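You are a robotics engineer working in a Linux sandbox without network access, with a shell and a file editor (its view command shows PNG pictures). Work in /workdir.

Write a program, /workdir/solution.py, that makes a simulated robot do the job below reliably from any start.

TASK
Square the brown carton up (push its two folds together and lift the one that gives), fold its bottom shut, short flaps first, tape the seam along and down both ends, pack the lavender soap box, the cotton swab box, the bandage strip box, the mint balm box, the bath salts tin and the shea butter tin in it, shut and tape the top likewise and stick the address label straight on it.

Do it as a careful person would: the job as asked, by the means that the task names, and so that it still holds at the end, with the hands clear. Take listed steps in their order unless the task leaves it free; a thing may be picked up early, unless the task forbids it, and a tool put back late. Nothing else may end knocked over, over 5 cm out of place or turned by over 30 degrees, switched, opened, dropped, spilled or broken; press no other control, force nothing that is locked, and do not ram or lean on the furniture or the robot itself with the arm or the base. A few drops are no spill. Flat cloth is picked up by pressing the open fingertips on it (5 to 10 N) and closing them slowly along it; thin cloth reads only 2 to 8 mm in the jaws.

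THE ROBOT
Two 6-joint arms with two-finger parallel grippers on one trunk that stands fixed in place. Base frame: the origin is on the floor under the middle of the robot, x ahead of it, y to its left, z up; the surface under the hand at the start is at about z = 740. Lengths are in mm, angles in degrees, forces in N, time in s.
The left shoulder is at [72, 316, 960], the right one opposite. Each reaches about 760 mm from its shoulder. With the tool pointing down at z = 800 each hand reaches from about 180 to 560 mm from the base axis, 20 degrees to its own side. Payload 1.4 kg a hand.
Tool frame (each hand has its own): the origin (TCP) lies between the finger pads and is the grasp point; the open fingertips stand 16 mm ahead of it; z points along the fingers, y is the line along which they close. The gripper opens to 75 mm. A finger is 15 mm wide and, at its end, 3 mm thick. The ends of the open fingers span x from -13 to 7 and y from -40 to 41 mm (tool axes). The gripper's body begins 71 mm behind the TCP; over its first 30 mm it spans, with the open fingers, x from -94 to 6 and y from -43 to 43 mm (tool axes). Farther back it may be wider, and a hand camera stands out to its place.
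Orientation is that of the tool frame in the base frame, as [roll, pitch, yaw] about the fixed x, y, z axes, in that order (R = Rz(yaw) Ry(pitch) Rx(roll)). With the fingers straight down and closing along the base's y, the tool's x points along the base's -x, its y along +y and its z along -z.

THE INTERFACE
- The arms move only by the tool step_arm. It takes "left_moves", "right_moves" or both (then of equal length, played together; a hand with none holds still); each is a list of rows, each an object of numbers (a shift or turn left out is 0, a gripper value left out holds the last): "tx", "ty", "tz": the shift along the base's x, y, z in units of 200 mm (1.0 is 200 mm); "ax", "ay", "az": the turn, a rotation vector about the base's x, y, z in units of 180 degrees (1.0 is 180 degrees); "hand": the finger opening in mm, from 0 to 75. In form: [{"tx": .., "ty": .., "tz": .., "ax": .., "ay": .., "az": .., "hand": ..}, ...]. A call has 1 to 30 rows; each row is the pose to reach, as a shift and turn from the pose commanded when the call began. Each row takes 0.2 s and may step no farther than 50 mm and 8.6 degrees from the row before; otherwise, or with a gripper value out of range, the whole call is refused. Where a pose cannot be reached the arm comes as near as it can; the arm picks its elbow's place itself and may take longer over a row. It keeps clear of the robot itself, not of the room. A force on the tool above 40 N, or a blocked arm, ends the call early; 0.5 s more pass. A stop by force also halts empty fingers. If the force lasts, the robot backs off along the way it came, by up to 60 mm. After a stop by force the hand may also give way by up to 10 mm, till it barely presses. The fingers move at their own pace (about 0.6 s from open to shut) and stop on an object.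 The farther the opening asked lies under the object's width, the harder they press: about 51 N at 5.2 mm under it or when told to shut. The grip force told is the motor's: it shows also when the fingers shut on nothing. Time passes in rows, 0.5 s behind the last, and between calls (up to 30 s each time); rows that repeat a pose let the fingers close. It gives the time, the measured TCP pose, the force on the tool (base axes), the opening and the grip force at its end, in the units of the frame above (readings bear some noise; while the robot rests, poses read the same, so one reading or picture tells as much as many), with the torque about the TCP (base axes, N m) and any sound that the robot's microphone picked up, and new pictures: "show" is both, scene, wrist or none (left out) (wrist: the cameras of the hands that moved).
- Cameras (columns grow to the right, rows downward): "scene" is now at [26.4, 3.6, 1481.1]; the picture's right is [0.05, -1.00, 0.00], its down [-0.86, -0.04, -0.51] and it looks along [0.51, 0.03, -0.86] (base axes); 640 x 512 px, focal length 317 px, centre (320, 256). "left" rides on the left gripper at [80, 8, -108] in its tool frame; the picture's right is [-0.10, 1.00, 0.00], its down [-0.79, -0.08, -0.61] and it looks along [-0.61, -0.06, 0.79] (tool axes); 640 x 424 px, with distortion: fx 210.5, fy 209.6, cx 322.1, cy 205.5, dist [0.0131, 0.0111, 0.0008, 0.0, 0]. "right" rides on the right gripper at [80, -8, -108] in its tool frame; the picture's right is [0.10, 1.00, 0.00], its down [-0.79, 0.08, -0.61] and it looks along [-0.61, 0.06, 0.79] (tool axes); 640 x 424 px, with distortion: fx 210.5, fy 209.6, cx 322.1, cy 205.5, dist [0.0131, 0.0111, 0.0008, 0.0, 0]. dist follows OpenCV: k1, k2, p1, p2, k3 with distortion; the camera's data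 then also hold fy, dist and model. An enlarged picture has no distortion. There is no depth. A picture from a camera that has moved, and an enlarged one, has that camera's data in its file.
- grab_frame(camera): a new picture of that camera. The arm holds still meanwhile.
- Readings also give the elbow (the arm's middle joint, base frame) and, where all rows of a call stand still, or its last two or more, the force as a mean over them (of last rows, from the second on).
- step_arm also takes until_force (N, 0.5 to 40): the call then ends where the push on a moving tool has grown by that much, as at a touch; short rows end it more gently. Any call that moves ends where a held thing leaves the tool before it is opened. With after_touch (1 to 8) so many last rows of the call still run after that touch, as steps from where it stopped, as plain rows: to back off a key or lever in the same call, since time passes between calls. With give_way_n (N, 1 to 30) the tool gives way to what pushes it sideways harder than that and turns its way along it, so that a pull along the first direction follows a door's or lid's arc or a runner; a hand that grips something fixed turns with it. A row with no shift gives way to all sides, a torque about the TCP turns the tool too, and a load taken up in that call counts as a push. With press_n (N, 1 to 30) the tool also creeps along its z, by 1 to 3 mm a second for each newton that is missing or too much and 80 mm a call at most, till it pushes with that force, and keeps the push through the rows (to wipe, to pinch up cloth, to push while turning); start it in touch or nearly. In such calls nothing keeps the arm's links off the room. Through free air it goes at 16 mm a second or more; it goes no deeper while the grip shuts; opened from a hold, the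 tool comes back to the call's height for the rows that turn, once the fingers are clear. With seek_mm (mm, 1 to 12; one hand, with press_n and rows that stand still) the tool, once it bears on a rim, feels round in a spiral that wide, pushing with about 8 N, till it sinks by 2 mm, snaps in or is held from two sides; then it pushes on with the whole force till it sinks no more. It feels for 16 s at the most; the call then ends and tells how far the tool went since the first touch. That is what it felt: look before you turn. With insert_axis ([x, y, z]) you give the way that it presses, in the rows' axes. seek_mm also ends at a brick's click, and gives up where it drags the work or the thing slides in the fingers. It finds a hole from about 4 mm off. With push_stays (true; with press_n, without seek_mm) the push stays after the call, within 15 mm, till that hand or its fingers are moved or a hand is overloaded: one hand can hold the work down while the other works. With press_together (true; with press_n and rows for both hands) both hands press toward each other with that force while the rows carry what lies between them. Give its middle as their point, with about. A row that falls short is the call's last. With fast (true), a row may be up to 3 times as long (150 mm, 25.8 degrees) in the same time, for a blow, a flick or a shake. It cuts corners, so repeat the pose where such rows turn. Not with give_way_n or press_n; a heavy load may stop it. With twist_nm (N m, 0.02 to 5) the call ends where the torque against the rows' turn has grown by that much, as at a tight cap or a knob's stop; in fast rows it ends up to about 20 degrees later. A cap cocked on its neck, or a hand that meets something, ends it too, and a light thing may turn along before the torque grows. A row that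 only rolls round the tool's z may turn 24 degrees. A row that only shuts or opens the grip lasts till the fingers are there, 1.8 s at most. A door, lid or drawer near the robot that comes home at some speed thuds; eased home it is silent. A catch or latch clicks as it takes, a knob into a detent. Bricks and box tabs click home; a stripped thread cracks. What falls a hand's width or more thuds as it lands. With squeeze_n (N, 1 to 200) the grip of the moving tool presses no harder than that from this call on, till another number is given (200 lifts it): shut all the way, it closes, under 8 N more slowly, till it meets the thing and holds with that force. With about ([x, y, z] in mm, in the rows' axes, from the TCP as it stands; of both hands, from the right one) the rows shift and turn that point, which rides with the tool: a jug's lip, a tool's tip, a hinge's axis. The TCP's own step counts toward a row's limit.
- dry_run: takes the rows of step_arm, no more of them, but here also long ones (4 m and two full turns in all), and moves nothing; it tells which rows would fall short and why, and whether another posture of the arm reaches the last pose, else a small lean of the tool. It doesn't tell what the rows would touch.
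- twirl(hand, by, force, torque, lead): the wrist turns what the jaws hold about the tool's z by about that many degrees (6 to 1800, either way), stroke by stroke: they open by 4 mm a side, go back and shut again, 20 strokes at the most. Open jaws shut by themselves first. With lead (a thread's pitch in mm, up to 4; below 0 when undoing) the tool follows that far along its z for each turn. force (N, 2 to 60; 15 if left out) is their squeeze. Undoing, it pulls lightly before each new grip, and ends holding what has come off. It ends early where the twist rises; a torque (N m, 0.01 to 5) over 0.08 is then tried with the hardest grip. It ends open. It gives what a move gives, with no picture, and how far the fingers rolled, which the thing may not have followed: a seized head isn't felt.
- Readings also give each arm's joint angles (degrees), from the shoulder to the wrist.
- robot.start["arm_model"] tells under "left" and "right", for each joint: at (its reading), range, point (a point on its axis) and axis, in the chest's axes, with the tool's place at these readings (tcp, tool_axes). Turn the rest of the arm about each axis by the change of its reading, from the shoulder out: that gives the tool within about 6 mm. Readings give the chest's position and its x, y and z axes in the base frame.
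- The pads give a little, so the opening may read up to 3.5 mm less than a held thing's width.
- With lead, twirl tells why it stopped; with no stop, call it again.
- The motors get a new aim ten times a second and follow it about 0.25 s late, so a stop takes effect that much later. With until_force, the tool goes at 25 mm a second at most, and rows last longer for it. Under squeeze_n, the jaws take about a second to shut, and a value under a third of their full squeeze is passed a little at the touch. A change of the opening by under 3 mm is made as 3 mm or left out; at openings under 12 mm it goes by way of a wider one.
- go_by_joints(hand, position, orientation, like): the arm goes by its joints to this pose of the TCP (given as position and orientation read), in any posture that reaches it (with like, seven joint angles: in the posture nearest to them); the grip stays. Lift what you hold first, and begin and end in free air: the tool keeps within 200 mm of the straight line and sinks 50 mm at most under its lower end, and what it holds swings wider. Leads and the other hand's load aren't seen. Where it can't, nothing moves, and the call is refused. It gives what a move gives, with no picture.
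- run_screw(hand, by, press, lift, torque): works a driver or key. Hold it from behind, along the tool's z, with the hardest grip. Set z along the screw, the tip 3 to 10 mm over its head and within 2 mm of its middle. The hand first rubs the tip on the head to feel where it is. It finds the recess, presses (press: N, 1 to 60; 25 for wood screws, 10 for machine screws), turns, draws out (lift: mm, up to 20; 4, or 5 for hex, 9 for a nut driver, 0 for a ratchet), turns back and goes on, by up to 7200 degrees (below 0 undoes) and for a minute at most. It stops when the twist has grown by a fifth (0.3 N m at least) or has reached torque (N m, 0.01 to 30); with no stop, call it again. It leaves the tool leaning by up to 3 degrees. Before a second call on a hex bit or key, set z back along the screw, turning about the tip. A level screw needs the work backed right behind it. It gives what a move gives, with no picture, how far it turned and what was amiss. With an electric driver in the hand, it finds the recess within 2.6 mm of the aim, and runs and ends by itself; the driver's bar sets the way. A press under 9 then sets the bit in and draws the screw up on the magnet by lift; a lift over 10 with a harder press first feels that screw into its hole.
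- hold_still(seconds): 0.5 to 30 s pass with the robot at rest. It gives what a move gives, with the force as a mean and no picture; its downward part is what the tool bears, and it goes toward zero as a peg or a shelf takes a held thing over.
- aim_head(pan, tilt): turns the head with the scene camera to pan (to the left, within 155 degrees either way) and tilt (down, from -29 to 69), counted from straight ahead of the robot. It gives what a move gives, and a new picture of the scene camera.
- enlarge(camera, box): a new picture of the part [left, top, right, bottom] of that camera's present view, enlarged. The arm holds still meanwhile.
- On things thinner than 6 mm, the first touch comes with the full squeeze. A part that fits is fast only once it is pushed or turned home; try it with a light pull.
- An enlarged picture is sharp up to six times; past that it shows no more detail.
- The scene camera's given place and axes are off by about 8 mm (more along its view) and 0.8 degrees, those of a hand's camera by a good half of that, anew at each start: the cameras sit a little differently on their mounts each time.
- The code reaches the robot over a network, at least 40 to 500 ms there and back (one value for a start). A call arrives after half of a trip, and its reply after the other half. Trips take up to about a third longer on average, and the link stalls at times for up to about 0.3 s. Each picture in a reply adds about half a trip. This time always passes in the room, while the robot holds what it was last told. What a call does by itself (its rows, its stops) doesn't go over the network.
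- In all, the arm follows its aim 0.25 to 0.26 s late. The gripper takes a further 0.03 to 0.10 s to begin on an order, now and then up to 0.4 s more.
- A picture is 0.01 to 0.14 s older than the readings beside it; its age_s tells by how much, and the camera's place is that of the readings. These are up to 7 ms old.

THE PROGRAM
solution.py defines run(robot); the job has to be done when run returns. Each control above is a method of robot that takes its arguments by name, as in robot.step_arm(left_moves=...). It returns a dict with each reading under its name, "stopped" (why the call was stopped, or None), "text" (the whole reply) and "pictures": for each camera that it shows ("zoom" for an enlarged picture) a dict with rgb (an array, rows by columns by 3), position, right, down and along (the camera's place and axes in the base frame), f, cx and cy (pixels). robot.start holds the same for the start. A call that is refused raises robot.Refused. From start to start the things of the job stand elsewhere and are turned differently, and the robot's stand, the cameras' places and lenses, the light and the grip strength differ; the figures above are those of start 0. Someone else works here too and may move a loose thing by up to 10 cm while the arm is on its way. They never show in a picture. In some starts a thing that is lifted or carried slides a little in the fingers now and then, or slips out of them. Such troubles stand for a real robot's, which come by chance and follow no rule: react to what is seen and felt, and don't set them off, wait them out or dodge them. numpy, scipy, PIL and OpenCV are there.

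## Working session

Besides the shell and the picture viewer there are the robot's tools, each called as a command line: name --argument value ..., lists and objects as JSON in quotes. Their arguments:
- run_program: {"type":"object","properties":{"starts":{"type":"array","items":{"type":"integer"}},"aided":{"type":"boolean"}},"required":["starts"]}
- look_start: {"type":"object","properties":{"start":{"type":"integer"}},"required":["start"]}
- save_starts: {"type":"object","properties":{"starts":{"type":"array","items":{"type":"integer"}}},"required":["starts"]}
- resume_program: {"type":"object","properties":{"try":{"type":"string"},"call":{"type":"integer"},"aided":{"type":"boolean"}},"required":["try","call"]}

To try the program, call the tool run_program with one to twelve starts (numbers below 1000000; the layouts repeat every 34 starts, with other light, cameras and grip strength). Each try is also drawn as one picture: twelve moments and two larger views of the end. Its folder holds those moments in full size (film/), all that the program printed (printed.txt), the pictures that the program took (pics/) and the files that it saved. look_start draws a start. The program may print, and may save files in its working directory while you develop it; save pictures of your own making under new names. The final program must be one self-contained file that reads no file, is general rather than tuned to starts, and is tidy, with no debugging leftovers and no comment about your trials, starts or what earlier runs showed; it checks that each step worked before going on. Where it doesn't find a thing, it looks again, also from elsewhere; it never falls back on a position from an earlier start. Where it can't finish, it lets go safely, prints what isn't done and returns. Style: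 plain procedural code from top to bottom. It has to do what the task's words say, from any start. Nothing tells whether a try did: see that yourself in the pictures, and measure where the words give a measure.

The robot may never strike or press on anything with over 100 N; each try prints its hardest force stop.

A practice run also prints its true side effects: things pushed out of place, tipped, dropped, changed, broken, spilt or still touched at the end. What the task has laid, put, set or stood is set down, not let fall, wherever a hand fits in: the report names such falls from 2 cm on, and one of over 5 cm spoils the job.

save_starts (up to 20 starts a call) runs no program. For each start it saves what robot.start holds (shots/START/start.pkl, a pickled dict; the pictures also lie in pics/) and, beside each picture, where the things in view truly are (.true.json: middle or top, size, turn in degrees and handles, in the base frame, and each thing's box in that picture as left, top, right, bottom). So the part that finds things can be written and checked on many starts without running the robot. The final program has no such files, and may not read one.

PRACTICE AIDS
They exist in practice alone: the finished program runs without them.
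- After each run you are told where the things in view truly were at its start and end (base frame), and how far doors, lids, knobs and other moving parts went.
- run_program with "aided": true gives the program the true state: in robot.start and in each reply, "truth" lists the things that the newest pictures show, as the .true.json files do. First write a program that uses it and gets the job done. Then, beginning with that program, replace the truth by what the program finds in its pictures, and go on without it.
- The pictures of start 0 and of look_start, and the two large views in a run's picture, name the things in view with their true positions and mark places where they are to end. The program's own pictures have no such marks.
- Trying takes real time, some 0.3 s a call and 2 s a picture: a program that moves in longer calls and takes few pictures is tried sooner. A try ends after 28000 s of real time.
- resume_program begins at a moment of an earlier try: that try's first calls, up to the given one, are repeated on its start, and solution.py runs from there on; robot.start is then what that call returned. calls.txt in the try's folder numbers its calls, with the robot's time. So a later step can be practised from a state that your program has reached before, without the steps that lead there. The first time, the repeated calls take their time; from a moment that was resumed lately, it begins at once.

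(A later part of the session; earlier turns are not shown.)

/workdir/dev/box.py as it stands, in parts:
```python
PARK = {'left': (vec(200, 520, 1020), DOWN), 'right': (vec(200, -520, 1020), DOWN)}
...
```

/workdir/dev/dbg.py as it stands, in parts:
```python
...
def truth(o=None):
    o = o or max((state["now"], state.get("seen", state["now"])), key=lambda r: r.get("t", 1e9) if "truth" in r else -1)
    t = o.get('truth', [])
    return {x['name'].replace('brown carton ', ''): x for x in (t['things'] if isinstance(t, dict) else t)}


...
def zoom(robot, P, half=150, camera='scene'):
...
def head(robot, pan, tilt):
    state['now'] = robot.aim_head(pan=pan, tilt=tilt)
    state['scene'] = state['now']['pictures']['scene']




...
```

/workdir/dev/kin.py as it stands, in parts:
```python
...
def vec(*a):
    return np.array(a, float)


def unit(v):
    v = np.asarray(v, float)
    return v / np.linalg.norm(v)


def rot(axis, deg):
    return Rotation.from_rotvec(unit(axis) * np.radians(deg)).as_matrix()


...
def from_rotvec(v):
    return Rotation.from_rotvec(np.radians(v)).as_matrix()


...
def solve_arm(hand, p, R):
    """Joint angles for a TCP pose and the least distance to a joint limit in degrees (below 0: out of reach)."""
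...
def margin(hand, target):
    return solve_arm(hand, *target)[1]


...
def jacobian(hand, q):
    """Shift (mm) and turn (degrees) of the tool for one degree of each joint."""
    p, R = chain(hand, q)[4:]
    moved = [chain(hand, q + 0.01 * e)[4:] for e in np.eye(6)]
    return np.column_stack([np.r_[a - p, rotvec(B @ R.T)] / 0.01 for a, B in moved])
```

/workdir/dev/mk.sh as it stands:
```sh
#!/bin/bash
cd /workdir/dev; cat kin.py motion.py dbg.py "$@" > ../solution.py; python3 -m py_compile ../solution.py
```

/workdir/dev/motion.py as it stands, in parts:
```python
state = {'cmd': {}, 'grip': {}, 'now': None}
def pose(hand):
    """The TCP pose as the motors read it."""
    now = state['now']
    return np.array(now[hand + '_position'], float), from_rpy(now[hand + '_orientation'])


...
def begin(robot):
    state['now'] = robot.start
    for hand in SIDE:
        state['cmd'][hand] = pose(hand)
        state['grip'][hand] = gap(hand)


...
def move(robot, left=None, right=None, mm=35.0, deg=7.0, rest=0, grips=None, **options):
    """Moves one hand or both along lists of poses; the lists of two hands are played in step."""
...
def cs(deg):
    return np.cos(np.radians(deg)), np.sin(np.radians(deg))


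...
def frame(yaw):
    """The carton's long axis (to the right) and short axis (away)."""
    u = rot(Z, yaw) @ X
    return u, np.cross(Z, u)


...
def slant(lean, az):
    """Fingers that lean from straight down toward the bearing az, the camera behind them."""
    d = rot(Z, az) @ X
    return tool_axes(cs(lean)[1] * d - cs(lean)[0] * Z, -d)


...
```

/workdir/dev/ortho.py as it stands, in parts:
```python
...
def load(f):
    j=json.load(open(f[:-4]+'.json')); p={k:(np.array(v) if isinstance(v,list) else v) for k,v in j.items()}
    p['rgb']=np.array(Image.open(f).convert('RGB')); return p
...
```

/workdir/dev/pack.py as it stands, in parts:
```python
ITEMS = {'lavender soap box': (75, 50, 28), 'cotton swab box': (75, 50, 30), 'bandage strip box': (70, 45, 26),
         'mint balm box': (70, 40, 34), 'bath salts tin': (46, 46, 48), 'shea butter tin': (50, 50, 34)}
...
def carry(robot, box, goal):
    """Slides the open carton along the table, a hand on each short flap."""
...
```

```bash
cd /workdir; ls runs/059_start25/ runs/059_start25/pics | head -20; cat shots/25/pics/000_left.true.json | head -c 1500; echo; cat shots/25/pics/000_left.json; cat dev/ortho.py; python3 -c "
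import cv2; print(cv2.__version__, hasattr(cv2,'SIFT_create'))"
```

```text
runs/059_start25/:
calls.txt
film
film.png
pics
printed.txt
solution.py

runs/059_start25/pics:
259_scene.json
259_scene.png
267_zoom.json
267_zoom.png
273_zoom.json
273_zoom.png
278_zoom.json
278_zoom.png
283_zoom.json
283_zoom.png
288_zoom.json
{"time_s": 0.0, "things": [{"name": "brown carton", "centre": [318.0, -38.0, 742.0], "size": [220.0, 96.0, 4.0], "yaw": -85.0, "tilt": 0, "foot_top_z": [740.0, 743.0], "box": [210, 36, 241, 122]}, {"name": "lavender soap box", "centre": [360.0, 359.0, 763.0], "size": [75.0, 50.0, 28.0], "yaw": 5.0, "tilt": 0, "foot_top_z": [749.0, 777.0], "box": [408, 92, 463, 154]}, {"name": "brown carton inside", "top": [276.0, -41.0, 818.0], "size": [208.0, 138.0], "yaw": -85.0}, {"name": "cotton swab box", "centre": [470.0, 369.0, 764.0], "size": [75.0, 50.0, 30.0], "yaw": 5.0, "tilt": 0, "foot_top_z": [749.0, 779.0], "box": [402, 164, 442, 209]}, {"name": "bandage strip box", "centre": [368.0, 275.0, 762.0], "size": [70.0, 45.0, 26.0], "yaw": 5.0, "tilt": 0, "foot_top_z": [749.0, 775.0], "box": [356, 102, 394, 157]}, {"name": "mint balm box", "centre": [477.0, 285.0, 766.0], "size": [70.0, 40.0, 34.0], "yaw": 5.0, "tilt": 0, "foot_top_z": [749.0, 783.0], "box": [358, 171, 383, 215]}, {"name": "bath salts tin", "centre": [375.0, 195.0, 773.0], "size": [46.0, 46.0, 48.0], "yaw": 5.0, "tilt": 0, "foot_top_z": [749.0, 797.0], "box": [303, 119, 337, 161]}, {"name": "shea butter tin", "centre": [485.0, 205.0, 766.0], "size": [50.0, 50.0, 34.0], "yaw": 5.0, "tilt": 0, "foot_top_z": [749.0, 783.0], "box": [312, 182, 341, 214]}, {"name": "address label", "centre": [430.0, -498.0, 824.0], "size": [76.0, 114.0, 0.0], "yaw": -90.0, "tilt": 0, "foot_top_z": [823.0, 825.0]}, {"name":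 "toiletries work 
{"position": [263.9, 204.7, 1073.6], "right": [0.1023, 0.9947, -0.0094], "down": [0.7851, -0.0749, 0.6148], "along": [0.6109, -0.0703, -0.7885], "f": 210.5, "cx": 322.1, "cy": 205.5, "fy": 209.6, "dist": [0.0131, 0.0111, 0.0008, 0.0, 0], "model": "radial", "age_s": 0.038}import sys,json,numpy as np,cv2
from PIL import Image
def load(f):
    j=json.load(open(f[:-4]+'.json')); p={k:(np.array(v) if isinstance(v,list) else v) for k,v in j.items()}
    p['rgb']=np.array(Image.open(f).convert('RGB')); return p
def ortho(p,z,x0,x1,y0,y1,s=2,grid=20):
    xs=np.arange(x1,x0,-1/s); ys=np.arange(y1,y0,-1/s)
    P=np.stack([*np.meshgrid(xs,ys,indexing='ij'),np.full((len(xs),len(ys)),z)],-1)-p['position']
    d=P@p['along']; u=p['cx']+p['f']*(P@p['right'])/d-.5; v=p['cy']+p.get('fy',p['f'])*(P@p['down'])/d-.5
    im=cv2.remap(p['rgb'],u.astype('f4'),v.astype('f4'),cv2.INTER_LINEAR).copy()
    for x in range(int(np.ceil(x0/grid))*grid,x1,grid):
        r=int((x1-x)*s); cv2.putText(im,str(x),(0,r),0,.35,(0,0,255)); im[min(r,len(xs)-1),::6]=(0,255,255)
    for y in range(int(np.ceil(y0/grid))*grid,y1,grid):
        c=int((y1-y)*s); cv2.putText(im,str(y),(c-12,10),0,.35,(0,0,255)); im[::6,min(c,len(ys)-1)]=(0,255,255)
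    return im
if __name__=='__main__':
    a=sys.argv; Image.fromarray(ortho(load(a[1]),*map(int,a[2:]))).save('/workdir/pics/m.png')
4.12.0 True
```

View /workdir/shots/25/pics/000_left.png

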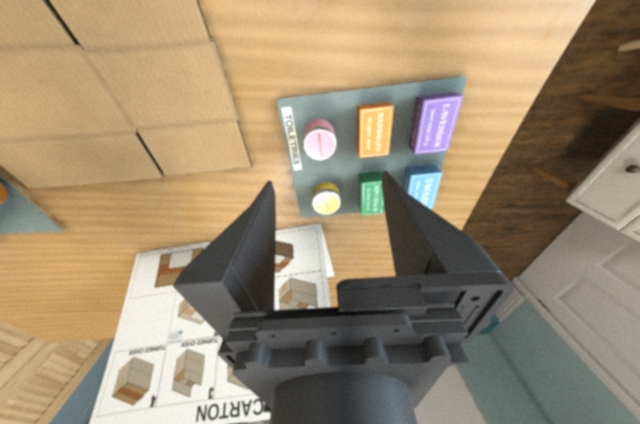

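```bash
cd /workdir/dev
cat > e21.py <<'E'
def run(robot):
    begin(robot)
    T = truth(robot.start)
    mid = np.mean([T[k]['centre'] for k in ITEMS if k in T], 0)
    move(robot, **PARK)
    head(robot, 0, 58)
    zoom(robot, mid, 220)
    rng = np.random.default_rng(1)
    log = []
    base = None
    for i in range(30):
        while True:
            if i < 24:
                az, lean = rng.uniform(-100, 100), rng.uniform(-5, 35)
                R = rot(frame(az)[0], rng.uniform(-20, 20)) @ slant(lean, az)
                p = mid + vec(*rng.uniform(-70, 70, 2), rng.uniform(130, 220)) - lean * 3 * frame(az)[0]
            else:
                p, R = mid + vec(-60, 0, 170), slant(15, 0)
            if margin('left', (p, R)) > 5: break
        if i >= 24:
            s = (-1) ** i
            move(robot, left=(p + s * vec(30, 30, 30 * (i > 25)), rot(vec(1, (i > 27) * 2 - 1, 1), 10 * s) @ R))
        move(robot, left=(p, R), rest=2)
        pic = robot.grab_frame(camera='left')['pictures']['left']
        log.append((pic, pose('left'), state['cmd']['left'], truth(state['now'])))
    pickle.dump((T, log), open('hand.pkl', 'wb'))
E
./mk.sh box.py pack.py e21.py
```

```text
(no output)
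```

run_program --starts '[25,18]' --aided true

```text
start 25: the program ran to its end; ended at 105 s after 69 calls; force stops 0; side effects: none; picture: runs/060_start25/film.png
truly, at the start (base frame, mm): brown carton middle [318.0, -38.0, 742.0], turned -85.0 degrees; lavender soap box middle [360.0, 359.0, 763.0], turned 5.0 degrees; brown carton inside top [276.0, -41.0, 818.0], turned -85.0 degrees; cotton swab box middle [470.0, 369.0, 764.0], turned 5.0 degrees; bandage strip box middle [368.0, 275.0, 762.0], turned 5.0 degrees; mint balm box middle [477.0, 285.0, 766.0], turned 5.0 degrees; bath salts tin middle [375.0, 195.0, 773.0], turned 5.0 degrees; shea butter tin middle [485.0, 205.0, 766.0], turned 5.0 degrees; address label middle [430.0, -498.0, 824.0], turned -90.0 degrees; toiletries work board middle [423.0, 275.0, 744.0], turned 5.0 degrees; brown carton front bottom flap middle [232.0, -45.0, 742.0], turned to 0.0 degrees (shut 90.0, open 0.0); brown carton left bottom flap middle [233.0, -10.0, 748.0], turned to 0.0 degrees (shut 90.0, open 0.0); brown carton left wall middle [315.0, -3.0, 748.0], turned to 2.0 degrees (shut 90.0, open 0.0); brown carton back bottom flap middle [244.0, -194.0, 751.0], turned to 0.0 degrees (shut 90.0, open 0.0); brown carton back wall middle [330.0, -187.0, 751.0], turned to 178.0 degrees (shut 90.0, open 0.0); brown carton front top flap middle [404.0, -31.0, 742.0], turned to 0.0 degrees (shut 90.0, open 0.0)
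truly, at the end (base frame, mm): brown carton middle [318.0, -38.0, 742.0], turned -85.0 degrees; lavender soap box middle [360.0, 359.0, 763.0], turned 5.0 degrees; brown carton inside top [276.0, -41.0, 818.0], turned -85.0 degrees; cotton swab box middle [470.0, 369.0, 764.0], turned 5.0 degrees; bandage strip box middle [368.0, 275.0, 762.0], turned 5.0 degrees; mint balm box middle [477.0, 285.0, 766.0], turned 5.0 degrees; bath salts tin middle [375.0, 195.0, 773.0], turned 5.0 degrees; shea butter tin middle [485.0, 205.0, 766.0], turned 5.0 degrees; address label middle [430.0, -498.0, 824.0], turned -90.0 degrees; toiletries work board middle [423.0, 275.0, 744.0], turned 5.0 degrees; brown carton left top flap middle [397.0, 4.0, 748.0], turned to 0.0 degrees (shut 90.0, open 0.0); brown carton left wall middle [315.0, -3.0, 748.0], turned to 2.0 degrees (shut 90.0, open 0.0); label feeder middle [456.0, -498.0, 786.0], turned -90.0 degrees; packing work board middle [405.0, -435.0, 744.0], turned -90.0 degrees; red tape gun middle [403.0, -372.0, 778.0], turned 0.0 degrees; brown carton left bottom flap middle [233.0, -10.0, 748.0], turned to 0.0 degrees (shut 90.0, open 0.0)
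truly, parts that move: brown carton front bottom flap turns from 90 (shut) to 0 (open) degrees: 0 at the start, 0 to 0 on the way, 0 at the end; brown carton left bottom flap turns from 90 (shut) to 0 (open) degrees: 0 at the start, 0 to 0 on the way, 0 at the end; brown carton left wall turns from 90 (shut) to 0 (open) degrees: 2 at the start, 2 to 2 on the way, 2 at the end; brown carton back bottom flap turns from 90 (shut) to 0 (open) degrees: 0 at the start, 0 to 0 on the way, 0 at the end; brown carton back wall turns from 90 (shut) to 0 (open) degrees: 178 at the start, 178 to 178 on the way, 178 at the end; brown carton front top flap turns from 90 (shut) to 0 (open) degrees: 0 at the start, 0 to 0 on the way, 0 at the end; brown carton left top flap turns from 90 (shut) to 0 (open) degrees: 0 at the start, 0 to 0 on the way, 0 at the end

start 18: the program ran to its end; ended at 120 s after 69 calls; force stops 0; side effects: none; picture: runs/060_start18/film.png
truly, at the start (base frame, mm): brown carton middle [408.0, 16.0, 742.0], turned -90.0 degrees; lavender soap box middle [524.0, 419.0, 763.0], turned -74.0 degrees; brown carton inside top [366.0, 16.0, 818.0], turned -90.0 degrees; cotton swab box middle [554.0, 313.0, 764.0], turned -74.0 degrees; bandage strip box middle [442.0, 395.0, 762.0], turned -74.0 degrees; mint balm box middle [473.0, 290.0, 766.0], turned -74.0 degrees; bath salts tin middle [365.0, 373.0, 773.0], turned -74.0 degrees; shea butter tin middle [396.0, 267.0, 766.0], turned -74.0 degrees; address label middle [465.0, -442.0, 824.0], turned -88.0 degrees; brown carton back bottom flap middle [321.0, -134.0, 751.0], turned to 0.0 degrees (shut 90.0, open 0.0); brown carton front bottom flap middle [321.0, 16.0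, 742.0], turned to 0.0 degrees (shut 90.0, open 0.0); brown carton left bottom flap middle [325.0, 51.0, 748.0], turned to 0.0 degrees (shut 90.0, open 0.0); brown carton back wall middle [407.0, -134.0, 751.0], turned to 178.0 degrees (shut 90.0, open 0.0); brown carton left wall middle [408.0, 51.0, 748.0], turned to 2.0 degrees (shut 90.0, open 0.0); toiletries work board middle [453.0, 341.0, 744.0], turned -74.0 degrees; brown carton back top flap middle [493.0, -134.0, 751.0], turned to 0.0 degrees (shut 90.0, open 0.0)
truly, at the end (base frame, mm): brown carton middle [408.0, 16.0, 742.0], turned -90.0 degrees; lavender soap box middle [524.0, 419.0, 763.0], turned -74.0 degrees; brown carton inside top [366.0, 16.0, 818.0], turned -90.0 degrees; cotton swab box middle [554.0, 313.0, 764.0], turned -74.0 degrees; bandage strip box middle [442.0, 395.0, 762.0], turned -74.0 degrees; mint balm box middle [473.0, 290.0, 766.0], turned -74.0 degrees; bath salts tin middle [365.0, 373.0, 773.0], turned -74.0 degrees; shea butter tin middle [396.0, 267.0, 766.0], turned -74.0 degrees; address label middle [465.0, -442.0, 824.0], turned -88.0 degrees; toiletries work board middle [453.0, 341.0, 744.0], turned -74.0 degrees; brown carton left wall middle [408.0, 51.0, 748.0], turned to 2.0 degrees (shut 90.0, open 0.0); brown carton left bottom flap middle [325.0, 51.0, 748.0], turned to 0.0 degrees (shut 90.0, open 0.0); brown carton left top flap middle [490.0, 51.0, 748.0], turned to 0.0 degrees (shut 90.0, open 0.0); label feeder middle [491.0, -441.0, 786.0], turned -88.0 degrees; brown carton front bottom flap middle [321.0, 16.0, 742.0], turned to 0.0 degrees (shut 90.0, open 0.0); packing work board middle [438.0, -380.0, 744.0], turned -88.0 degrees
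truly, parts that move: brown carton back bottom flap turns from 90 (shut) to 0 (open) degrees: 0 at the start, 0 to 0 on the way, 0 at the end; brown carton front bottom flap turns from 90 (shut) to 0 (open) degrees: 0 at the start, 0 to 0 on the way, 0 at the end; brown carton left bottom flap turns from 90 (shut) to 0 (open) degrees: 0 at the start, 0 to 0 on the way, 0 at the end; brown carton back wall turns from 90 (shut) to 0 (open) degrees: 178 at the start, 178 to 178 on the way, 178 at the end; brown carton left wall turns from 90 (shut) to 0 (open) degrees: 2 at the start, 2 to 2 on the way, 2 at the end; brown carton back top flap turns from 90 (shut) to 0 (open) degrees: 0 at the start, 0 to 0 on the way, 0 at the end; brown carton left top flap turns from 90 (shut) to 0 (open) degrees: 0 at the start, 0 to 0 on the way, 0 at the end; brown carton front top flap turns from 90 (shut) to 0 (open) degrees: 0 at the start, 0 to 0 on the way, 0 at the end
```

```bash
cd /workdir; cat > dev/col1.py <<'E'
import json,numpy as np,cv2,glob
from PIL import Image
np.set_printoptions(suppress=True,linewidth=200)
names=['lavender soap box','cotton swab box','bandage strip box','mint balm box','bath salts tin','shea butter tin','toiletries work board','brown carton','red tape gun']
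S={}
tiles=[]
for s in range(34):
    for cam in ('scene','left'):
        f=f'shots/{s}/pics/000_{cam}'
        im=np.array(Image.open(f+'.png').convert('RGB')); T={x['name']:x for x in json.load(open(f+'.true.json'))['things']}
        hsv=cv2.cvtColor(im,cv2.COLOR_RGB2HSV_FULL).astype(float)*[360/256,1/255,1/255]
        for n in names:
            if n in T and 'box' in T[n]:
                l,t,r,b=T[n]['box']; w,h=r-l,b-t
                P=hsv[t+h//5:b-h//3,l+w//4:r-w//4].reshape(-1,3)
                P=P[P[:,2]>0.3]
                if len(P)>20:
                    hh=np.degrees(np.angle(np.exp(1j*np.radians(P[:,0]))))
                    S.setdefault((n,cam),[]).append([np.median((P[:,0]+20)%360)-20,*np.median(P[:,1:],0)])
        if cam=='scene':
            b=np.array([T[n]['box'] for n in names[:6] if n in T and 'box' in T[n]]); cx,cy=int(b[:,[0,2]].mean()),int(b[:,[1,3]].mean())
            cx=max(cx,75); tiles.append(cv2.resize(im[cy-60:cy+60,cx-75:cx+75],None,fx=1.5,fy=1.5))
for k,v in S.items():
    v=np.array(v); print(k,len(v),'H',np.percentile(v[:,0],[0,10,50,90,100]).round(0),'S',np.percentile(v[:,1],[0,10,50,90,100]).round(2),'V',np.percentile(v[:,2],[0,50,100]).round(2))
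tiles+= [tiles[0]*0]
Image.fromarray(np.vstack([np.hstack(tiles[i*7:i*7+7]) for i in range(5)])).save('pics/m.png')
E
python3 dev/col1.py
```

```text
('lavender soap box', 'scene') 33 H [204. 262. 278. 299. 307.] S [0.09 0.19 0.23 0.27 0.3 ] V [0.37 0.85 0.98]
('cotton swab box', 'scene') 34 H [177. 182. 198. 203. 205.] S [0.03 0.1  0.23 0.31 0.38] V [0.31 0.89 1.  ]
('bandage strip box', 'scene') 34 H [28. 30. 37. 44. 51.] S [0.3  0.41 0.49 0.63 0.67] V [0.78 0.95 1.  ]
('mint balm box', 'scene') 32 H [114. 121. 134. 142. 152.] S [0.28 0.29 0.33 0.38 0.4 ] V [0.5  0.74 0.94]
('bath salts tin', 'scene') 32 H [-13. -11.   0.  22. 336.] S [0.1  0.17 0.23 0.32 0.38] V [0.58 0.89 1.  ]
('shea butter tin', 'scene') 32 H [44. 45. 52. 59. 63.] S [0.39 0.48 0.57 0.68 0.72] V [0.41 0.98 1.  ]
('cotton swab box', 'left') 32 H [ 27. 183. 200. 204. 205.] S [0.07 0.17 0.28 0.36 0.43] V [0.31 0.87 1.  ]
('bandage strip box', 'left') 27 H [30. 30. 31. 39. 44.] S [0.04 0.4  0.53 0.66 0.76] V [0.32 0.86 1.  ]
('bath salts tin', 'left') 27 H [-17. -12.   3.   8. 322.] S [0.1  0.17 0.31 0.4  0.43] V [0.46 0.66 1.  ]
('shea butter tin', 'left') 29 H [  0.  44.  49.  60. 270.] S [0.   0.1  0.36 0.53 0.6 ] V [0.47 0.75 1.  ]
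('brown carton', 'left') 29 H [31. 32. 34. 35. 37.] S [0.35 0.37 0.41 0.5  0.54] V [0.67 0.78 0.98]
('lavender soap box', 'left') 27 H [256. 265. 277. 296. 304.] S [0.09 0.17 0.22 0.27 0.3 ] V [0.37 0.76 0.96]
('mint balm box', 'left') 26 H [115. 120. 134. 143. 149.] S [0.27 0.31 0.34 0.37 0.44] V [0.41 0.54 0.82]
('toiletries work board', 'scene') 11 H [ 66.  83. 105. 166. 176.] S [0.11 0.13 0.18 0.24 0.29] V [0.43 0.47 0.62]
('toiletries work board', 'left') 11 H [ 39.  70. 110. 128. 160.] S [0.11 0.11 0.11 0.2  0.23] V [0.41 0.5  0.62]
('red tape gun', 'scene') 3 H [ 28.  28.  28. 137. 165.] S [0.11 0.2  0.57 0.67 0.69] V [0.45 0.47 0.47]
('red tape gun', 'left') 2 H [21. 22. 25. 29. 30.] S [0.61 0.61 0.61 0.62 0.62] V [0.6  0.61 0.61]
```

View /workdir/pics/m.png

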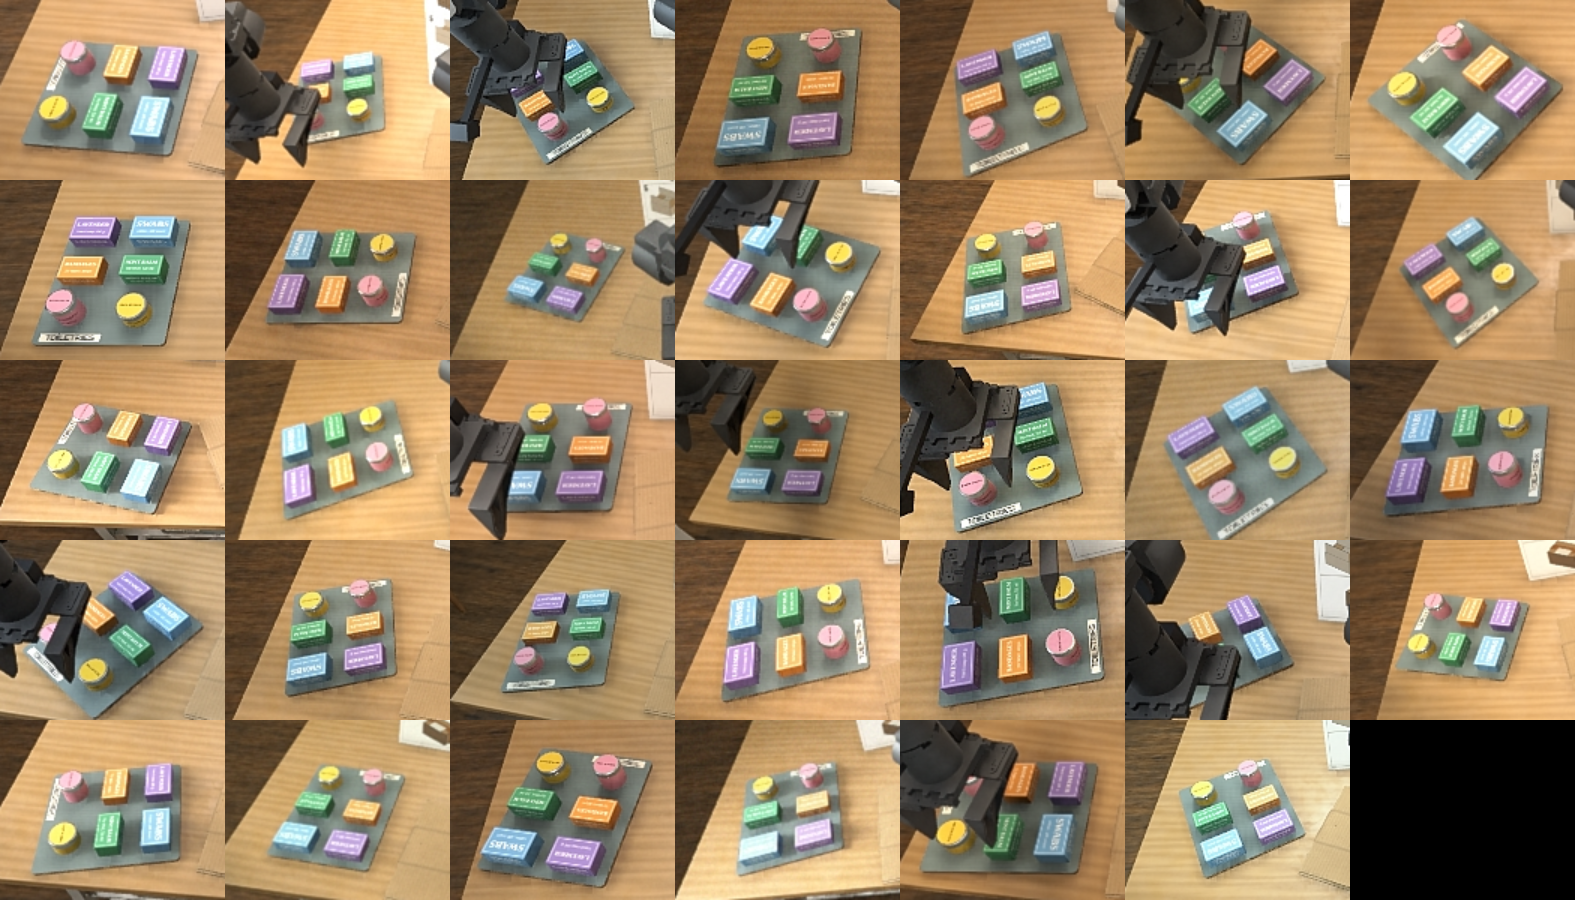

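```bash
cd /workdir; ls runs/060_start25 | head; cat > dev/cal1.py <<'E'
exec(open('/workdir/dev/kin.py').read()); exec(open('/workdir/dev/motion.py').read()); exec(open('/workdir/dev/pack.py').read())
import pickle,sys
from PIL import Image
np.set_printoptions(suppress=True,linewidth=200)
T,log=pickle.load(open(sys.argv[1]+'/hand.pkl','rb'))
HUE={'lavender soap box':(250,305,.15),'cotton swab box':(185,225,.2),'mint balm box':(110,165,.3),'bath salts tin':(325,372,.17),'shea butter tin':(44,62,.5),'bandage strip box':(20,36,.58)}
def verts(name):
    L,W,H=ITEMS[name]; t=T[name]; u,v=frame(t['yaw']); c=vec(*t['centre'][:2],749)
    if L==W: return np.array([c+(L/2-(h>0)*2)*rot(Z,a)@X+h*Z for a in range(0,360,15) for h in (0,H)])
    return np.array([c+a*L/2*u+b*W/2*v+h*Z for a in(-1,1) for b in(-1,1) for h in(0,H)])
D=np.array([cs(a) for a in range(0,360,15)])
res=[];tiles=[]
for pic,(p,R),cmd,_ in log:
    K=np.array([[pic['f'],0,pic['cx']-.5],[0,pic['fy'],pic['cy']-.5],[0,0,1]])
    im=cv2.undistort(pic['rgb'],K,np.array(pic['dist']))
    hsv=cv2.cvtColor(cv2.GaussianBlur(im,(0,0),.8),cv2.COLOR_RGB2HSV_FULL).astype(float)*[360/256,1/255,1/255]
    C=np.column_stack([pic['right'],pic['down'],pic['along']]); o=np.array(pic['position'])
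    def proj(P,e):
        Q=from_rotvec(e[3:]); d=(P-(p+e[:3]+Q@(o-p)))@(Q@C)
        return d[:,:2]/d[:,2:]*[K[0,0],K[1,1]]+K[:2,2]
    obs={}
    for n,(a,b,s) in HUE.items():
        m=(((hsv[...,0]-a)%360<b-a)&(hsv[...,1]>s)&(hsv[...,2]>.25)).astype('u1')
        m=cv2.morphologyEx(m,cv2.MORPH_OPEN,np.ones((2,2)))
        m=cv2.morphologyEx(m,cv2.MORPH_CLOSE,np.ones((7,7)))
        k,lab,st,cen=cv2.connectedComponentsWithStats(m)
        pr=proj(verts(n),np.zeros(6)); area=cv2.contourArea(cv2.convexHull(pr.astype('f4')))
        ok=[i for i in range(1,k) if np.linalg.norm(cen[i]-pr.mean(0))<45 and .55<st[i,4]/area<1.4]
        if ok:
            i=min(ok,key=lambda i:np.linalg.norm(cen[i]-pr.mean(0))); obs[n]=(np.argwhere(lab==i)[:,::-1]@D.T).max(0)+.3
    def f(e): return np.concatenate([(proj(verts(n),e)@D.T).max(0)-h for n,h in obs.items()]+[e/[20,20,20,6,6,6]])
    r=least_squares(f,np.zeros(6),loss='soft_l1',f_scale=1.); r=least_squares(f,r.x,loss='cauchy',f_scale=1.)
    q=solve_arm('left',p,R)[0]
    res.append((q,r.x,len(obs),np.median(abs(r.fun)),solve_arm('left',*cmd)[0]))
    for n in ITEMS: cv2.polylines(im,[cv2.convexHull(proj(verts(n),r.x).astype('f4')).round().astype('i4')],True,(255,0,0))
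    tiles.append(im[:300,100:540])
    print(q.round(0),r.x.round(1),len(obs),round(np.median(abs(r.fun)),2),np.linalg.solve(jacobian('left',q),r.x).round(1))
pickle.dump(res,open(sys.argv[1]+'/res.pkl','wb'))
Image.fromarray(np.vstack([np.hstack(tiles[i*3:i*3+3]) for i in range(2)])).save('/workdir/pics/m.png')
E
python3 dev/cal1.py runs/060_start25
```

```text
calls.txt
film
film.png
hand.pkl
pics
printed.txt
solution.py
[  2.  -7. 127.  26.  80.  11.] [-28.6   4.   -8.7  -3.2  -4.5   0.8] 2 0.59 [-2.2 -9.5 12.6 -7.9 -3.3  0.6]
[  1.   4. 107.  66. 101.  66.] [-10.2   0.5   2.    0.5  -3.2   3.8] 3 0.79 [ 0.2 -5.1  4.9 -2.3  0.8  4. ]
[ -3.  -3. 120.  46.  69. -31.] [-25.7  -9.3 -20.1   0.4  -4.2   5.1] 2 0.85 [  2.1  -9.9  14.8 -11.8   2.4   7.3]
[  9.   6.  98.  65.  92. -51.] [-2.7  4.  13.  -1.1  3.4  5.1] 3 0.61 [-1.4  3.  -6.8  7.2 -0.8  4. ]
[ -10.   10.   94.   81.   75. -102.] [-2.1 -6.4  8.   3.2  4.8  4.7] 4 0.52 [ 3.2  2.6 -4.7  4.1  3.3  8.5]
[  7.  27.  75.  79. 104.  25.] [ 1.5  0.4 11.4 -0.7 -0.5  5.2] 3 0.72 [-0.9  0.7 -3.8  3.6 -0.7  4.4]
[ -8.  12.  94.  60.  65. -76.] [-20.7 -12.2   6.2   2.5   1.8   6.5] 2 0.36 [ 3.4 -5.6  5.1 -2.3  4.8  9.9]
[  5.  27.  83.  59.  99. -58.] [ -2.1 -11.7   2.8   3.1   2.3   4.7] 4 0.78 [ 3.   3.5 -5.4  5.4  4.4  7. ]
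[  5.  37.  69.  73.  98. -41.] [  1.1 -10.6   1.2   3.1   2.4   4.8] 4 0.92 [ 2.1  4.8 -7.3  6.   2.9  7. ]
[  4.  13. 100.  45.  81. -53.] [-13.6   1.6  11.5  -0.4   2.8   3.2] 1 0.45 [-0.1 -1.  -2.1  5.4  0.6  3.2]
[  5.   7.  96.  79. 102.  83.] [-10.2   8.5   4.6  -0.2  -3.1   3.5] 3 0.66 [-1.6 -5.2  4.7 -2.1 -0.   2. ]
[ 22.  11. 108.  66. 120.  86.] [-2.7  0.8  6.5  1.2 -3.4  2.7] 3 0.85 [ 1.2 -2.2  1.4  0.4  2.   4.7]
[-0. 27. 86. 80. 93. 67.] [16.3 15.6 11.2 -2.9  4.   4.6] 3 0.9 [ -4.3   6.7 -11.    8.3  -2.9  -0.3]
[  4.   8. 106.  61.  89.  43.] [ 0.1 -8.   9.5  1.5  1.3  5.5] 3 0.69 [ 1.9  0.3 -2.6  3.6  1.9  7.3]
[-12.  31.  75.  79.  70. -90.] [ 4.7  6.9  1.2 -2.5  7.1  2.3] 3 0.78 [ -1.3   9.1 -13.6  11.6  -1.1   1. ]
[ 15.  26.  89.  78. 110.  88.] [14.1  6.8 18.2 -1.6  0.9  5.5] 4 1.49 [-3.   2.8 -8.3  6.7 -2.2  2.3]
[  9.  -1. 109.  64.  98. 107.] [11.4 28.3 26.3 -6.8  3.3  5.4] 4 1.13 [-9.9  2.6 -8.3  7.5 -7.7 -3.5]
[-7. 23. 87. 67. 86. 33.] [ 5.4  3.  12.  -2.4  2.4  5.5] 3 0.68 [-1.7  2.7 -6.   5.6 -1.9  3.9]
[ 21.  -9. 126.  45. 113.  32.] [-7.3 -9.8  2.5  0.7 -1.6  4.3] 3 0.54 [ 3.8 -0.4 -0.2  2.5  3.6  8. ]
[ 10.  24.  82.  80.  84. -68.] [-8.4 -9.3  8.7  5.4  1.2  5.4] 4 0.84 [ 3.4  0.7 -2.1  2.6  4.   9.4]
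[  9.   3. 120.  35.  90.  49.] [ 1.3  6.4 13.5 -4.   2.2  4.3] 3 0.85 [-3.1 -0.1 -3.   4.6 -3.5  2.7]
[ -1.  -1. 124.  31.  83.   4.] [ -5.6 -15.9   9.2   0.3   2.9   6. ] 3 0.76 [ 4.1 -0.5 -2.4  4.6  4.8  9. ]
[ 14.  27.  74.  74. 103. 107.] [-10.6   2.1  31.6  -2.2  -3.    3.8] 2 0.6 [-0.3 -5.8  1.8  1.4 -1.1  3.7]
[ 17.  -6. 110.  60. 105.  40.] [ -1.9 -17.9   5.8   2.2   0.    5.7] 3 0.55 [ 5.5  2.4 -3.6  4.6  5.1 10.5]
[  4.   3. 110.  51.  91.   4.] [-4.6 -6.8  8.1 -0.2  1.1  5.5] 3 0.44 [ 1.2 -0.2 -1.8  3.2  1.5  6.6]
[  3.   3. 111.  51.  90.   3.] [ -6.2 -12.8   6.9   0.9   0.9   5.1] 3 0.51 [ 3.  -0.6 -1.   2.6  2.9  7.7]
[  3.   3. 111.  51.  91.   3.] [-4.6 -6.6  8.9 -0.1  1.4  5.4] 3 0.52 [ 1.2  0.  -2.2  3.7  1.5  6.4]
[  4.   4. 111.  51.  91.   3.] [ -5.3 -11.3   7.7   0.6   1.2   5. ] 3 0.53 [ 2.5 -0.2 -1.7  3.1  2.4  7.1]
[  3.   4. 110.  51.  91.   4.] [ -3.4 -10.7   7.5   1.    1.5   5.6] 3 0.53 [ 2.6  0.5 -2.4  3.5  3.   7.7]
[  4.   3. 111.  51.  91.   3.] [-4.8 -9.4  7.3 -0.   1.2  5. ] 3 0.47 [ 1.8 -0.1 -1.7  3.1  1.7  6.6]
```

View /workdir/pics/m.png

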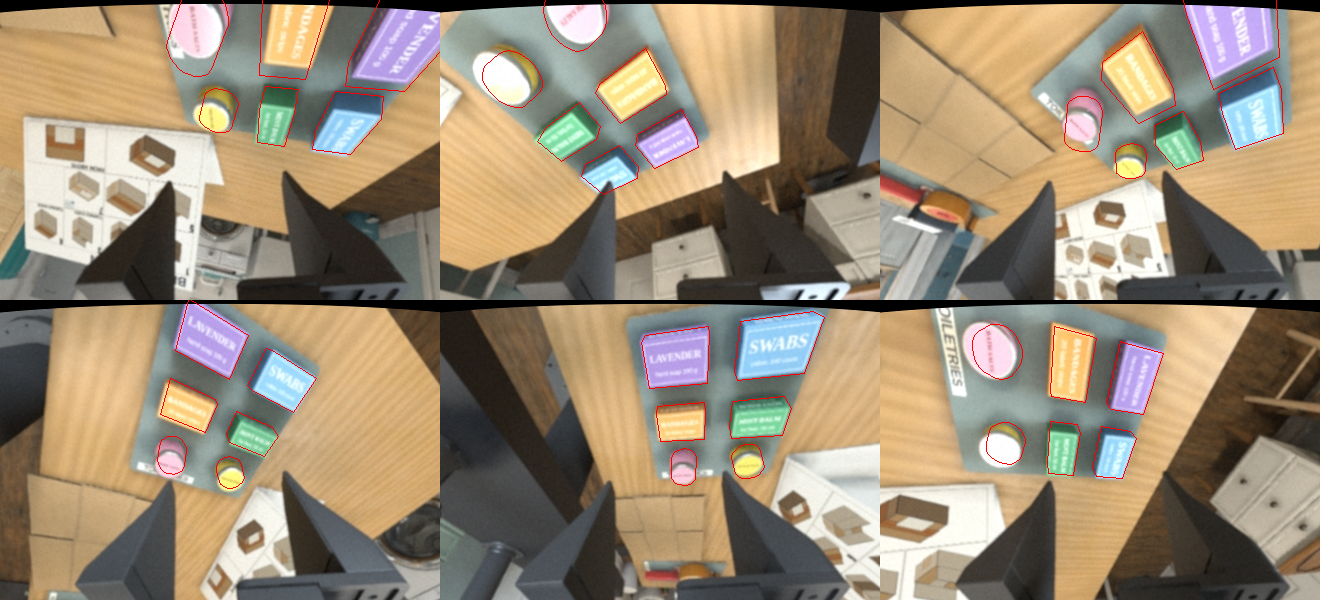

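```bash
cd /workdir; cat > dev/cal2.py <<'E'
exec(open('/workdir/dev/kin.py').read()); exec(open('/workdir/dev/motion.py').read()); exec(open('/workdir/dev/pack.py').read())
import pickle,sys
from PIL import Image
np.set_printoptions(suppress=True,linewidth=200)
T,log=pickle.load(open(sys.argv[1]+'/hand.pkl','rb'))
for l in log: T.update({k:v for k,v in l[3].items() if k not in T})
b=T['toiletries work board']; u,v=frame(b['yaw']); bc=vec(*b['centre'][:2],749); BL,BW=b['size'][:2]
# texture: ortho of scene zoom at each level, registered by truth
sys.path.insert(0,'/workdir/dev'); from ortho import load
import glob
zo=load(sorted(glob.glob(sys.argv[1]+'/pics/*zoom.png'))[0])
def pr(pic,P,e=np.zeros(6),about=None):
    C=np.column_stack([pic['right'],pic['down'],pic['along']]); o=np.array(pic['position']); about=o if about is None else about
    Q=from_rotvec(e[3:]); d=(P-(about+e[:3]+Q@(o-about)))@(Q@C); x=d[:,:2]/d[:,2:]
    if 'dist' in pic:
        k=pic['dist']; r=(x*x).sum(1,keepdims=True); x=x*(1+k[0]*r+k[1]*r*r)+k[2]*np.column_stack([2*x[:,0]*x[:,1],r[:,0]+2*x[:,1]**2])
    return x*[pic['f'],pic.get('fy',pic['f'])]+[pic['cx']-.5,pic['cy']-.5]
def edges(o):
    P=[];Tn=[]
    def seg(a,b,m=6):
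        n=int(np.linalg.norm(b-a)/4); t=unit(b-a)
        for s in np.linspace(m,np.linalg.norm(b-a)-m,n): P.append(a+s*t); Tn.append(t)
    for c,L,W,lo,m in [(bc,BL,BW,740,20)]+[(vec(*T[k]['centre'][:2],749+s[2]),s[0],s[1],749,6) for k,s in ITEMS.items() if s[0]!=s[1]]:
        for n,h,t,w in ((u,L,v,W),(-u,L,v,W),(v,W,u,L),(-v,W,u,L)):
            mid=c+n*h/2
            if n@(o-mid)>0: mid=vec(*mid[:2],lo)
            seg(mid-t*w/2,mid+t*w/2,m)
    return np.array(P),np.array(Tn)
def refine(pic,e,about,ranges):
    im=cv2.GaussianBlur(cv2.cvtColor(pic['rgb'],cv2.COLOR_RGB2LAB).astype('f4')*np.float32([.35,1,1]),(0,0),.7)
    P,Tn=edges(np.array(pic['position']))
    for r in ranges:
        x=pr(pic,P,e,about); t=pr(pic,P+Tn,e,about)-x; t/=np.linalg.norm(t,axis=1,keepdims=True); n=t[:,::-1]*[1,-1]
        s=np.arange(-r,r+.1,.25); G=(x[:,None]+s[None,:,None]*n[:,None]).astype('f4')
        V=cv2.remap(im,G[...,0],G[...,1],cv2.INTER_LINEAR); g=np.linalg.norm(V[:,4:]-V[:,:-4],axis=2)
        k=g.argmax(1); off=s[2:-2][k]; ok=(g.max(1)>2.5)&(V[...,0].min(1)>14)&(x>r+2).all(1)&(x[:,0]<638-r)&(x[:,1]<pic['rgb'].shape[0]-r-2)
        f=lambda e:np.r_[(((pr(pic,P,e,about)-x)*n).sum(1)-off)[ok],e/[20,20,20,6,6,6]]
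        q=least_squares(f,e,loss='cauchy',f_scale=r/4); e=q.x
    return e,np.mean(abs(q.fun)<.7),ok.sum()
e,g,n=refine(zo,np.zeros(6),None,(25,15,8,4,3)); print('scene',e.round(2),g,n)
res=pickle.load(open(sys.argv[1]+'/res.pkl','rb')); out=[]
m=np.median([r[1] for r in res],0); rng=np.random.default_rng(0)
for (pic,(p,R),cmd,_),r in zip(log,res):
    c=[refine(pic,e0,p,(12,8,5,3,2)) for e0 in [r[1],m]+[m+rng.normal(0,1,6)*[5,5,5,1.5,1.5,1] for _ in range(4)]]
    e,g,n=max(c,key=lambda c:c[1]*c[2]); out.append((r[0],e,g,n,p,R,r[4])); print(r[0].round(0),e.round(1),round(g,2),n)
pickle.dump(out,open(sys.argv[1]+'/res2.pkl','wb'))
E
python3 dev/cal2.py runs/060_start25; python3 dev/cal1.py runs/060_start18 >/dev/null; python3 dev/cal2.py runs/060_start18
```

```text
scene [16.67  5.72 46.43 -1.84  2.27  0.3 ] 0.42247191011235957 439
[  2.  -7. 127.  26.  80.  11.] [ 1.3 -2.2 -1.2 -2.   2.6  4.9] 0.82 298
[  1.   4. 107.  66. 101.  66.] [6.  5.  0.2 0.2 0.5 5.1] 0.74 393
[ -3.  -3. 120.  46.  69. -31.] [-2.6 -4.8  0.2 -0.2  3.7  5.2] 0.83 372
[  9.   6.  98.  65.  92. -51.] [-5.5 -2.8 -0.7  0.4  1.5  5.5] 0.89 439
[ -10.   10.   94.   81.   75. -102.] [-9.4 -2.1  2.   1.1  2.5  5. ] 0.75 419
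[  7.  27.  75.  79. 104.  25.] [ 6.4 -1.5 -0.6  1.3  0.   5.3] 0.85 416
[ -8.  12.  94.  60.  65. -76.] [-9.2 -4.6 -0.6 -0.2  3.8  4.7] 0.75 275
[  5.  27.  83.  59.  99. -58.] [-6.2 -3.9 -1.   0.3  0.8  5.3] 0.79 426
[  5.  37.  69.  73.  98. -41.] [-2.6 -6.1  1.4  1.4  0.6  5. ] 0.88 409
[  4.  13. 100.  45.  81. -53.] [-7.7 -4.3 -2.6 -0.5  2.5  5.1] 0.81 265
[  5.   7.  96.  79. 102.  83.] [ 7.7  7.5 -0.3  1.   0.4  5.3] 0.83 388
[ 22.  11. 108.  66. 120.  86.] [ 9.2  4.3  2.9  1.4 -1.6  4.8] 0.72 378
[-0. 27. 86. 80. 93. 67.] [ 7.9  4.3 -1.2  2.2  0.6  4.9] 0.8 405
[  4.   8. 106.  61.  89.  43.] [ 6.6  3.9  5.1 -0.1  2.3  5.6] 0.63 444
[-12.  31.  75.  79.  70. -90.] [-5.7 -4.3  2.9  1.   3.6  4.8] 0.79 435
[ 15.  26.  89.  78. 110.  88.] [10.2  5.2  1.2  2.4 -0.8  4.9] 0.77 393
[  9.  -1. 109.  64.  98. 107.] [ 3.7 10.1 -0.7  0.4  0.8  5.1] 0.82 405
[-7. 23. 87. 67. 86. 33.] [ 5.5 -1.8  0.6  0.6  1.9  5.3] 0.86 407
[ 21.  -9. 126.  45. 113.  32.] [-1.3 -1.8  3.3 -0.6 -0.4  4.5] 0.58 445
[ 10.  24.  82.  80.  84. -68.] [-6.7 -2.1  3.5  2.6  1.   5. ] 0.83 350
[  9.   3. 120.  35.  90.  49.] [ 3.2  0.3 -0.3 -0.2  1.7  5.2] 0.76 394
[ -1.  -1. 124.  31.  83.   4.] [ 0.8 -5.7 -0.9 -1.   2.3  5.2] 0.73 345
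[ 14.  27.  74.  74. 103. 107.] [6.3 7.4 1.1 1.1 0.6 5.3] 0.83 438
[ 17.  -6. 110.  60. 105.  40.] [ 4.   0.5  5.4 -0.6  0.9  5.4] 0.6 434
[  4.   3. 110.  51.  91.   4.] [ 2.2 -2.1  4.5 -0.4  2.4  5.5] 0.59 457
[  3.   3. 111.  51.  90.   3.] [ 1.9 -7.2  4.6  0.2  2.5  5.3] 0.59 444
[  3.   3. 111.  51.  91.   3.] [ 1.9 -4.4  4.6  0.2  2.4  5.7] 0.58 448
[  4.   4. 111.  51.  91.   3.] [ 2.  -7.6  4.4  0.3  2.4  5.3] 0.57 445
[  3.   4. 110.  51.  91.   4.] [ 2.1 -4.3  4.4  0.1  2.3  5.6] 0.58 451
[  4.   3. 111.  51.  91.   3.] [ 1.6 -7.8  4.4  0.3  2.3  5.2] 0.6 451
scene [-25.31   3.58   3.06  -0.28  -1.1   -0.56] 0.5990990990990991 438
[ -9.   2. 117.  29.  74.   2.] [-4.4 -1.6 -6.9 -0.   2.2  1.5] 0.82 371
[ -9.  12.  98.  64. 100.  55.] [-1.1 -1.4 -1.8  0.6  1.8  1.1] 0.87 408
[-14.   8. 108.  52.  66. -43.] [-3.4 -1.  -4.1  0.6  3.   1.3] 0.81 400
[ -3.  14.  89.  66.  90. -62.] [-1.5  2.3 -2.2  1.   2.5  1.4] 0.87 465
[ -1.  35.  63.  81. 104.  16.] [-1.8  0.1  0.5  1.   1.7  1.1] 0.77 403
[-16.  25.  77.  69.  63. -86.] [-3.7 -1.6 -5.   0.8  3.   1.1] 0.77 320
[ -4.  35.  70.  63.  97. -66.] [-2.7 -0.3 -1.   1.1  2.   1.3] 0.81 451
[ -3.  47.  52.  79.  97. -49.] [-3.1  0.8  0.9  1.3  1.7  1.2] 0.83 436
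[ -6.  22.  89.  49.  78. -62.] [-3.1 -0.5 -5.   1.1  2.7  1.5] 0.84 310
[ -7.  15.  87.  78. 102.  72.] [ 1.7  0.1 -0.6  0.6  2.1  1.1] 0.77 415
[  9.  13. 105.  59. 120.  72.] [-0.5  1.3  0.7  0.8  0.9  0.7] 0.78 395
[-6. 16. 97. 63. 88. 33.] [-3.2 -1.9 -1.3  1.   1.9  1. ] 0.85 440
[  5.  29.  82.  76. 112.  78.] [3.3 0.  5.3 0.6 1.9 0.9] 0.68 387
[ -4.   6. 103.  63.  96.  95.] [ 3.  -1.7 -2.7  1.   2.6  1.1] 0.71 461
[-14.  34.  70.  73.  86.  26.] [-9.  -8.8 -0.3  1.5  2.1  0.9] 0.66 395
[  6.  -6. 124.  39. 108.  17.] [-6.1 -1.1 -4.2  1.   1.2  1.2] 0.71 446
[ -3.   9. 113.  36.  86.  38.] [-3.2 -0.8 -3.8  0.5  2.   1.2] 0.83 411
[-12.   8. 113.  33.  78.  -6.] [-3.7 -2.9 -5.6  0.3  2.4  1.5] 0.79 390
[  4.  33.  65.  75. 102.  97.] [ 0.8 -3.3 -2.5  1.8  1.5  1.5] 0.68 438
[  3.  -1. 106.  55. 101.  26.] [-5.2  1.9 -3.4  0.6  1.4  1.4] 0.85 413
[-35.  12. 104.  56.  55. -95.] [-5.4  4.2 -1.5 -0.8  3.5  0.9] 0.63 439
[-26.  35.  73.  76.  66. -48.] [-2.8 -0.2  4.6  0.8  3.7  0.6] 0.66 413
[ 4. 27. 85. 52. 93. 54.] [ 2.  -0.3  1.6 -0.1  3.9  1.4] 0.63 390
[-21.  16.  98.  62.  59. -42.] [-3.9 -2.4 -3.5  0.4  3.   1.1] 0.83 403
[ -7.  12. 101.  52.  88.  -6.] [-3.9 -0.2 -2.3  0.7  2.1  1.5] 0.91 430
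[ -7.  11. 102.  53.  88.  -7.] [-4.5 -2.2 -2.3  0.7  2.1  1.1] 0.89 432
[ -7.  11. 101.  52.  88.  -7.] [-4.1 -0.2 -2.9  0.7  2.2  1.5] 0.9 430
[ -7.  11. 101.  53.  88.  -7.] [-4.2 -1.4 -2.8  0.6  2.2  1.2] 0.89 432
[ -7.  12. 100.  53.  88.  -7.] [-4.5 -0.7 -2.9  0.8  2.1  1.5] 0.9 432
[ -7.  11. 102.  52.  88.  -7.] [-4.1 -2.1 -2.4  0.6  2.1  1.1] 0.9 427
```

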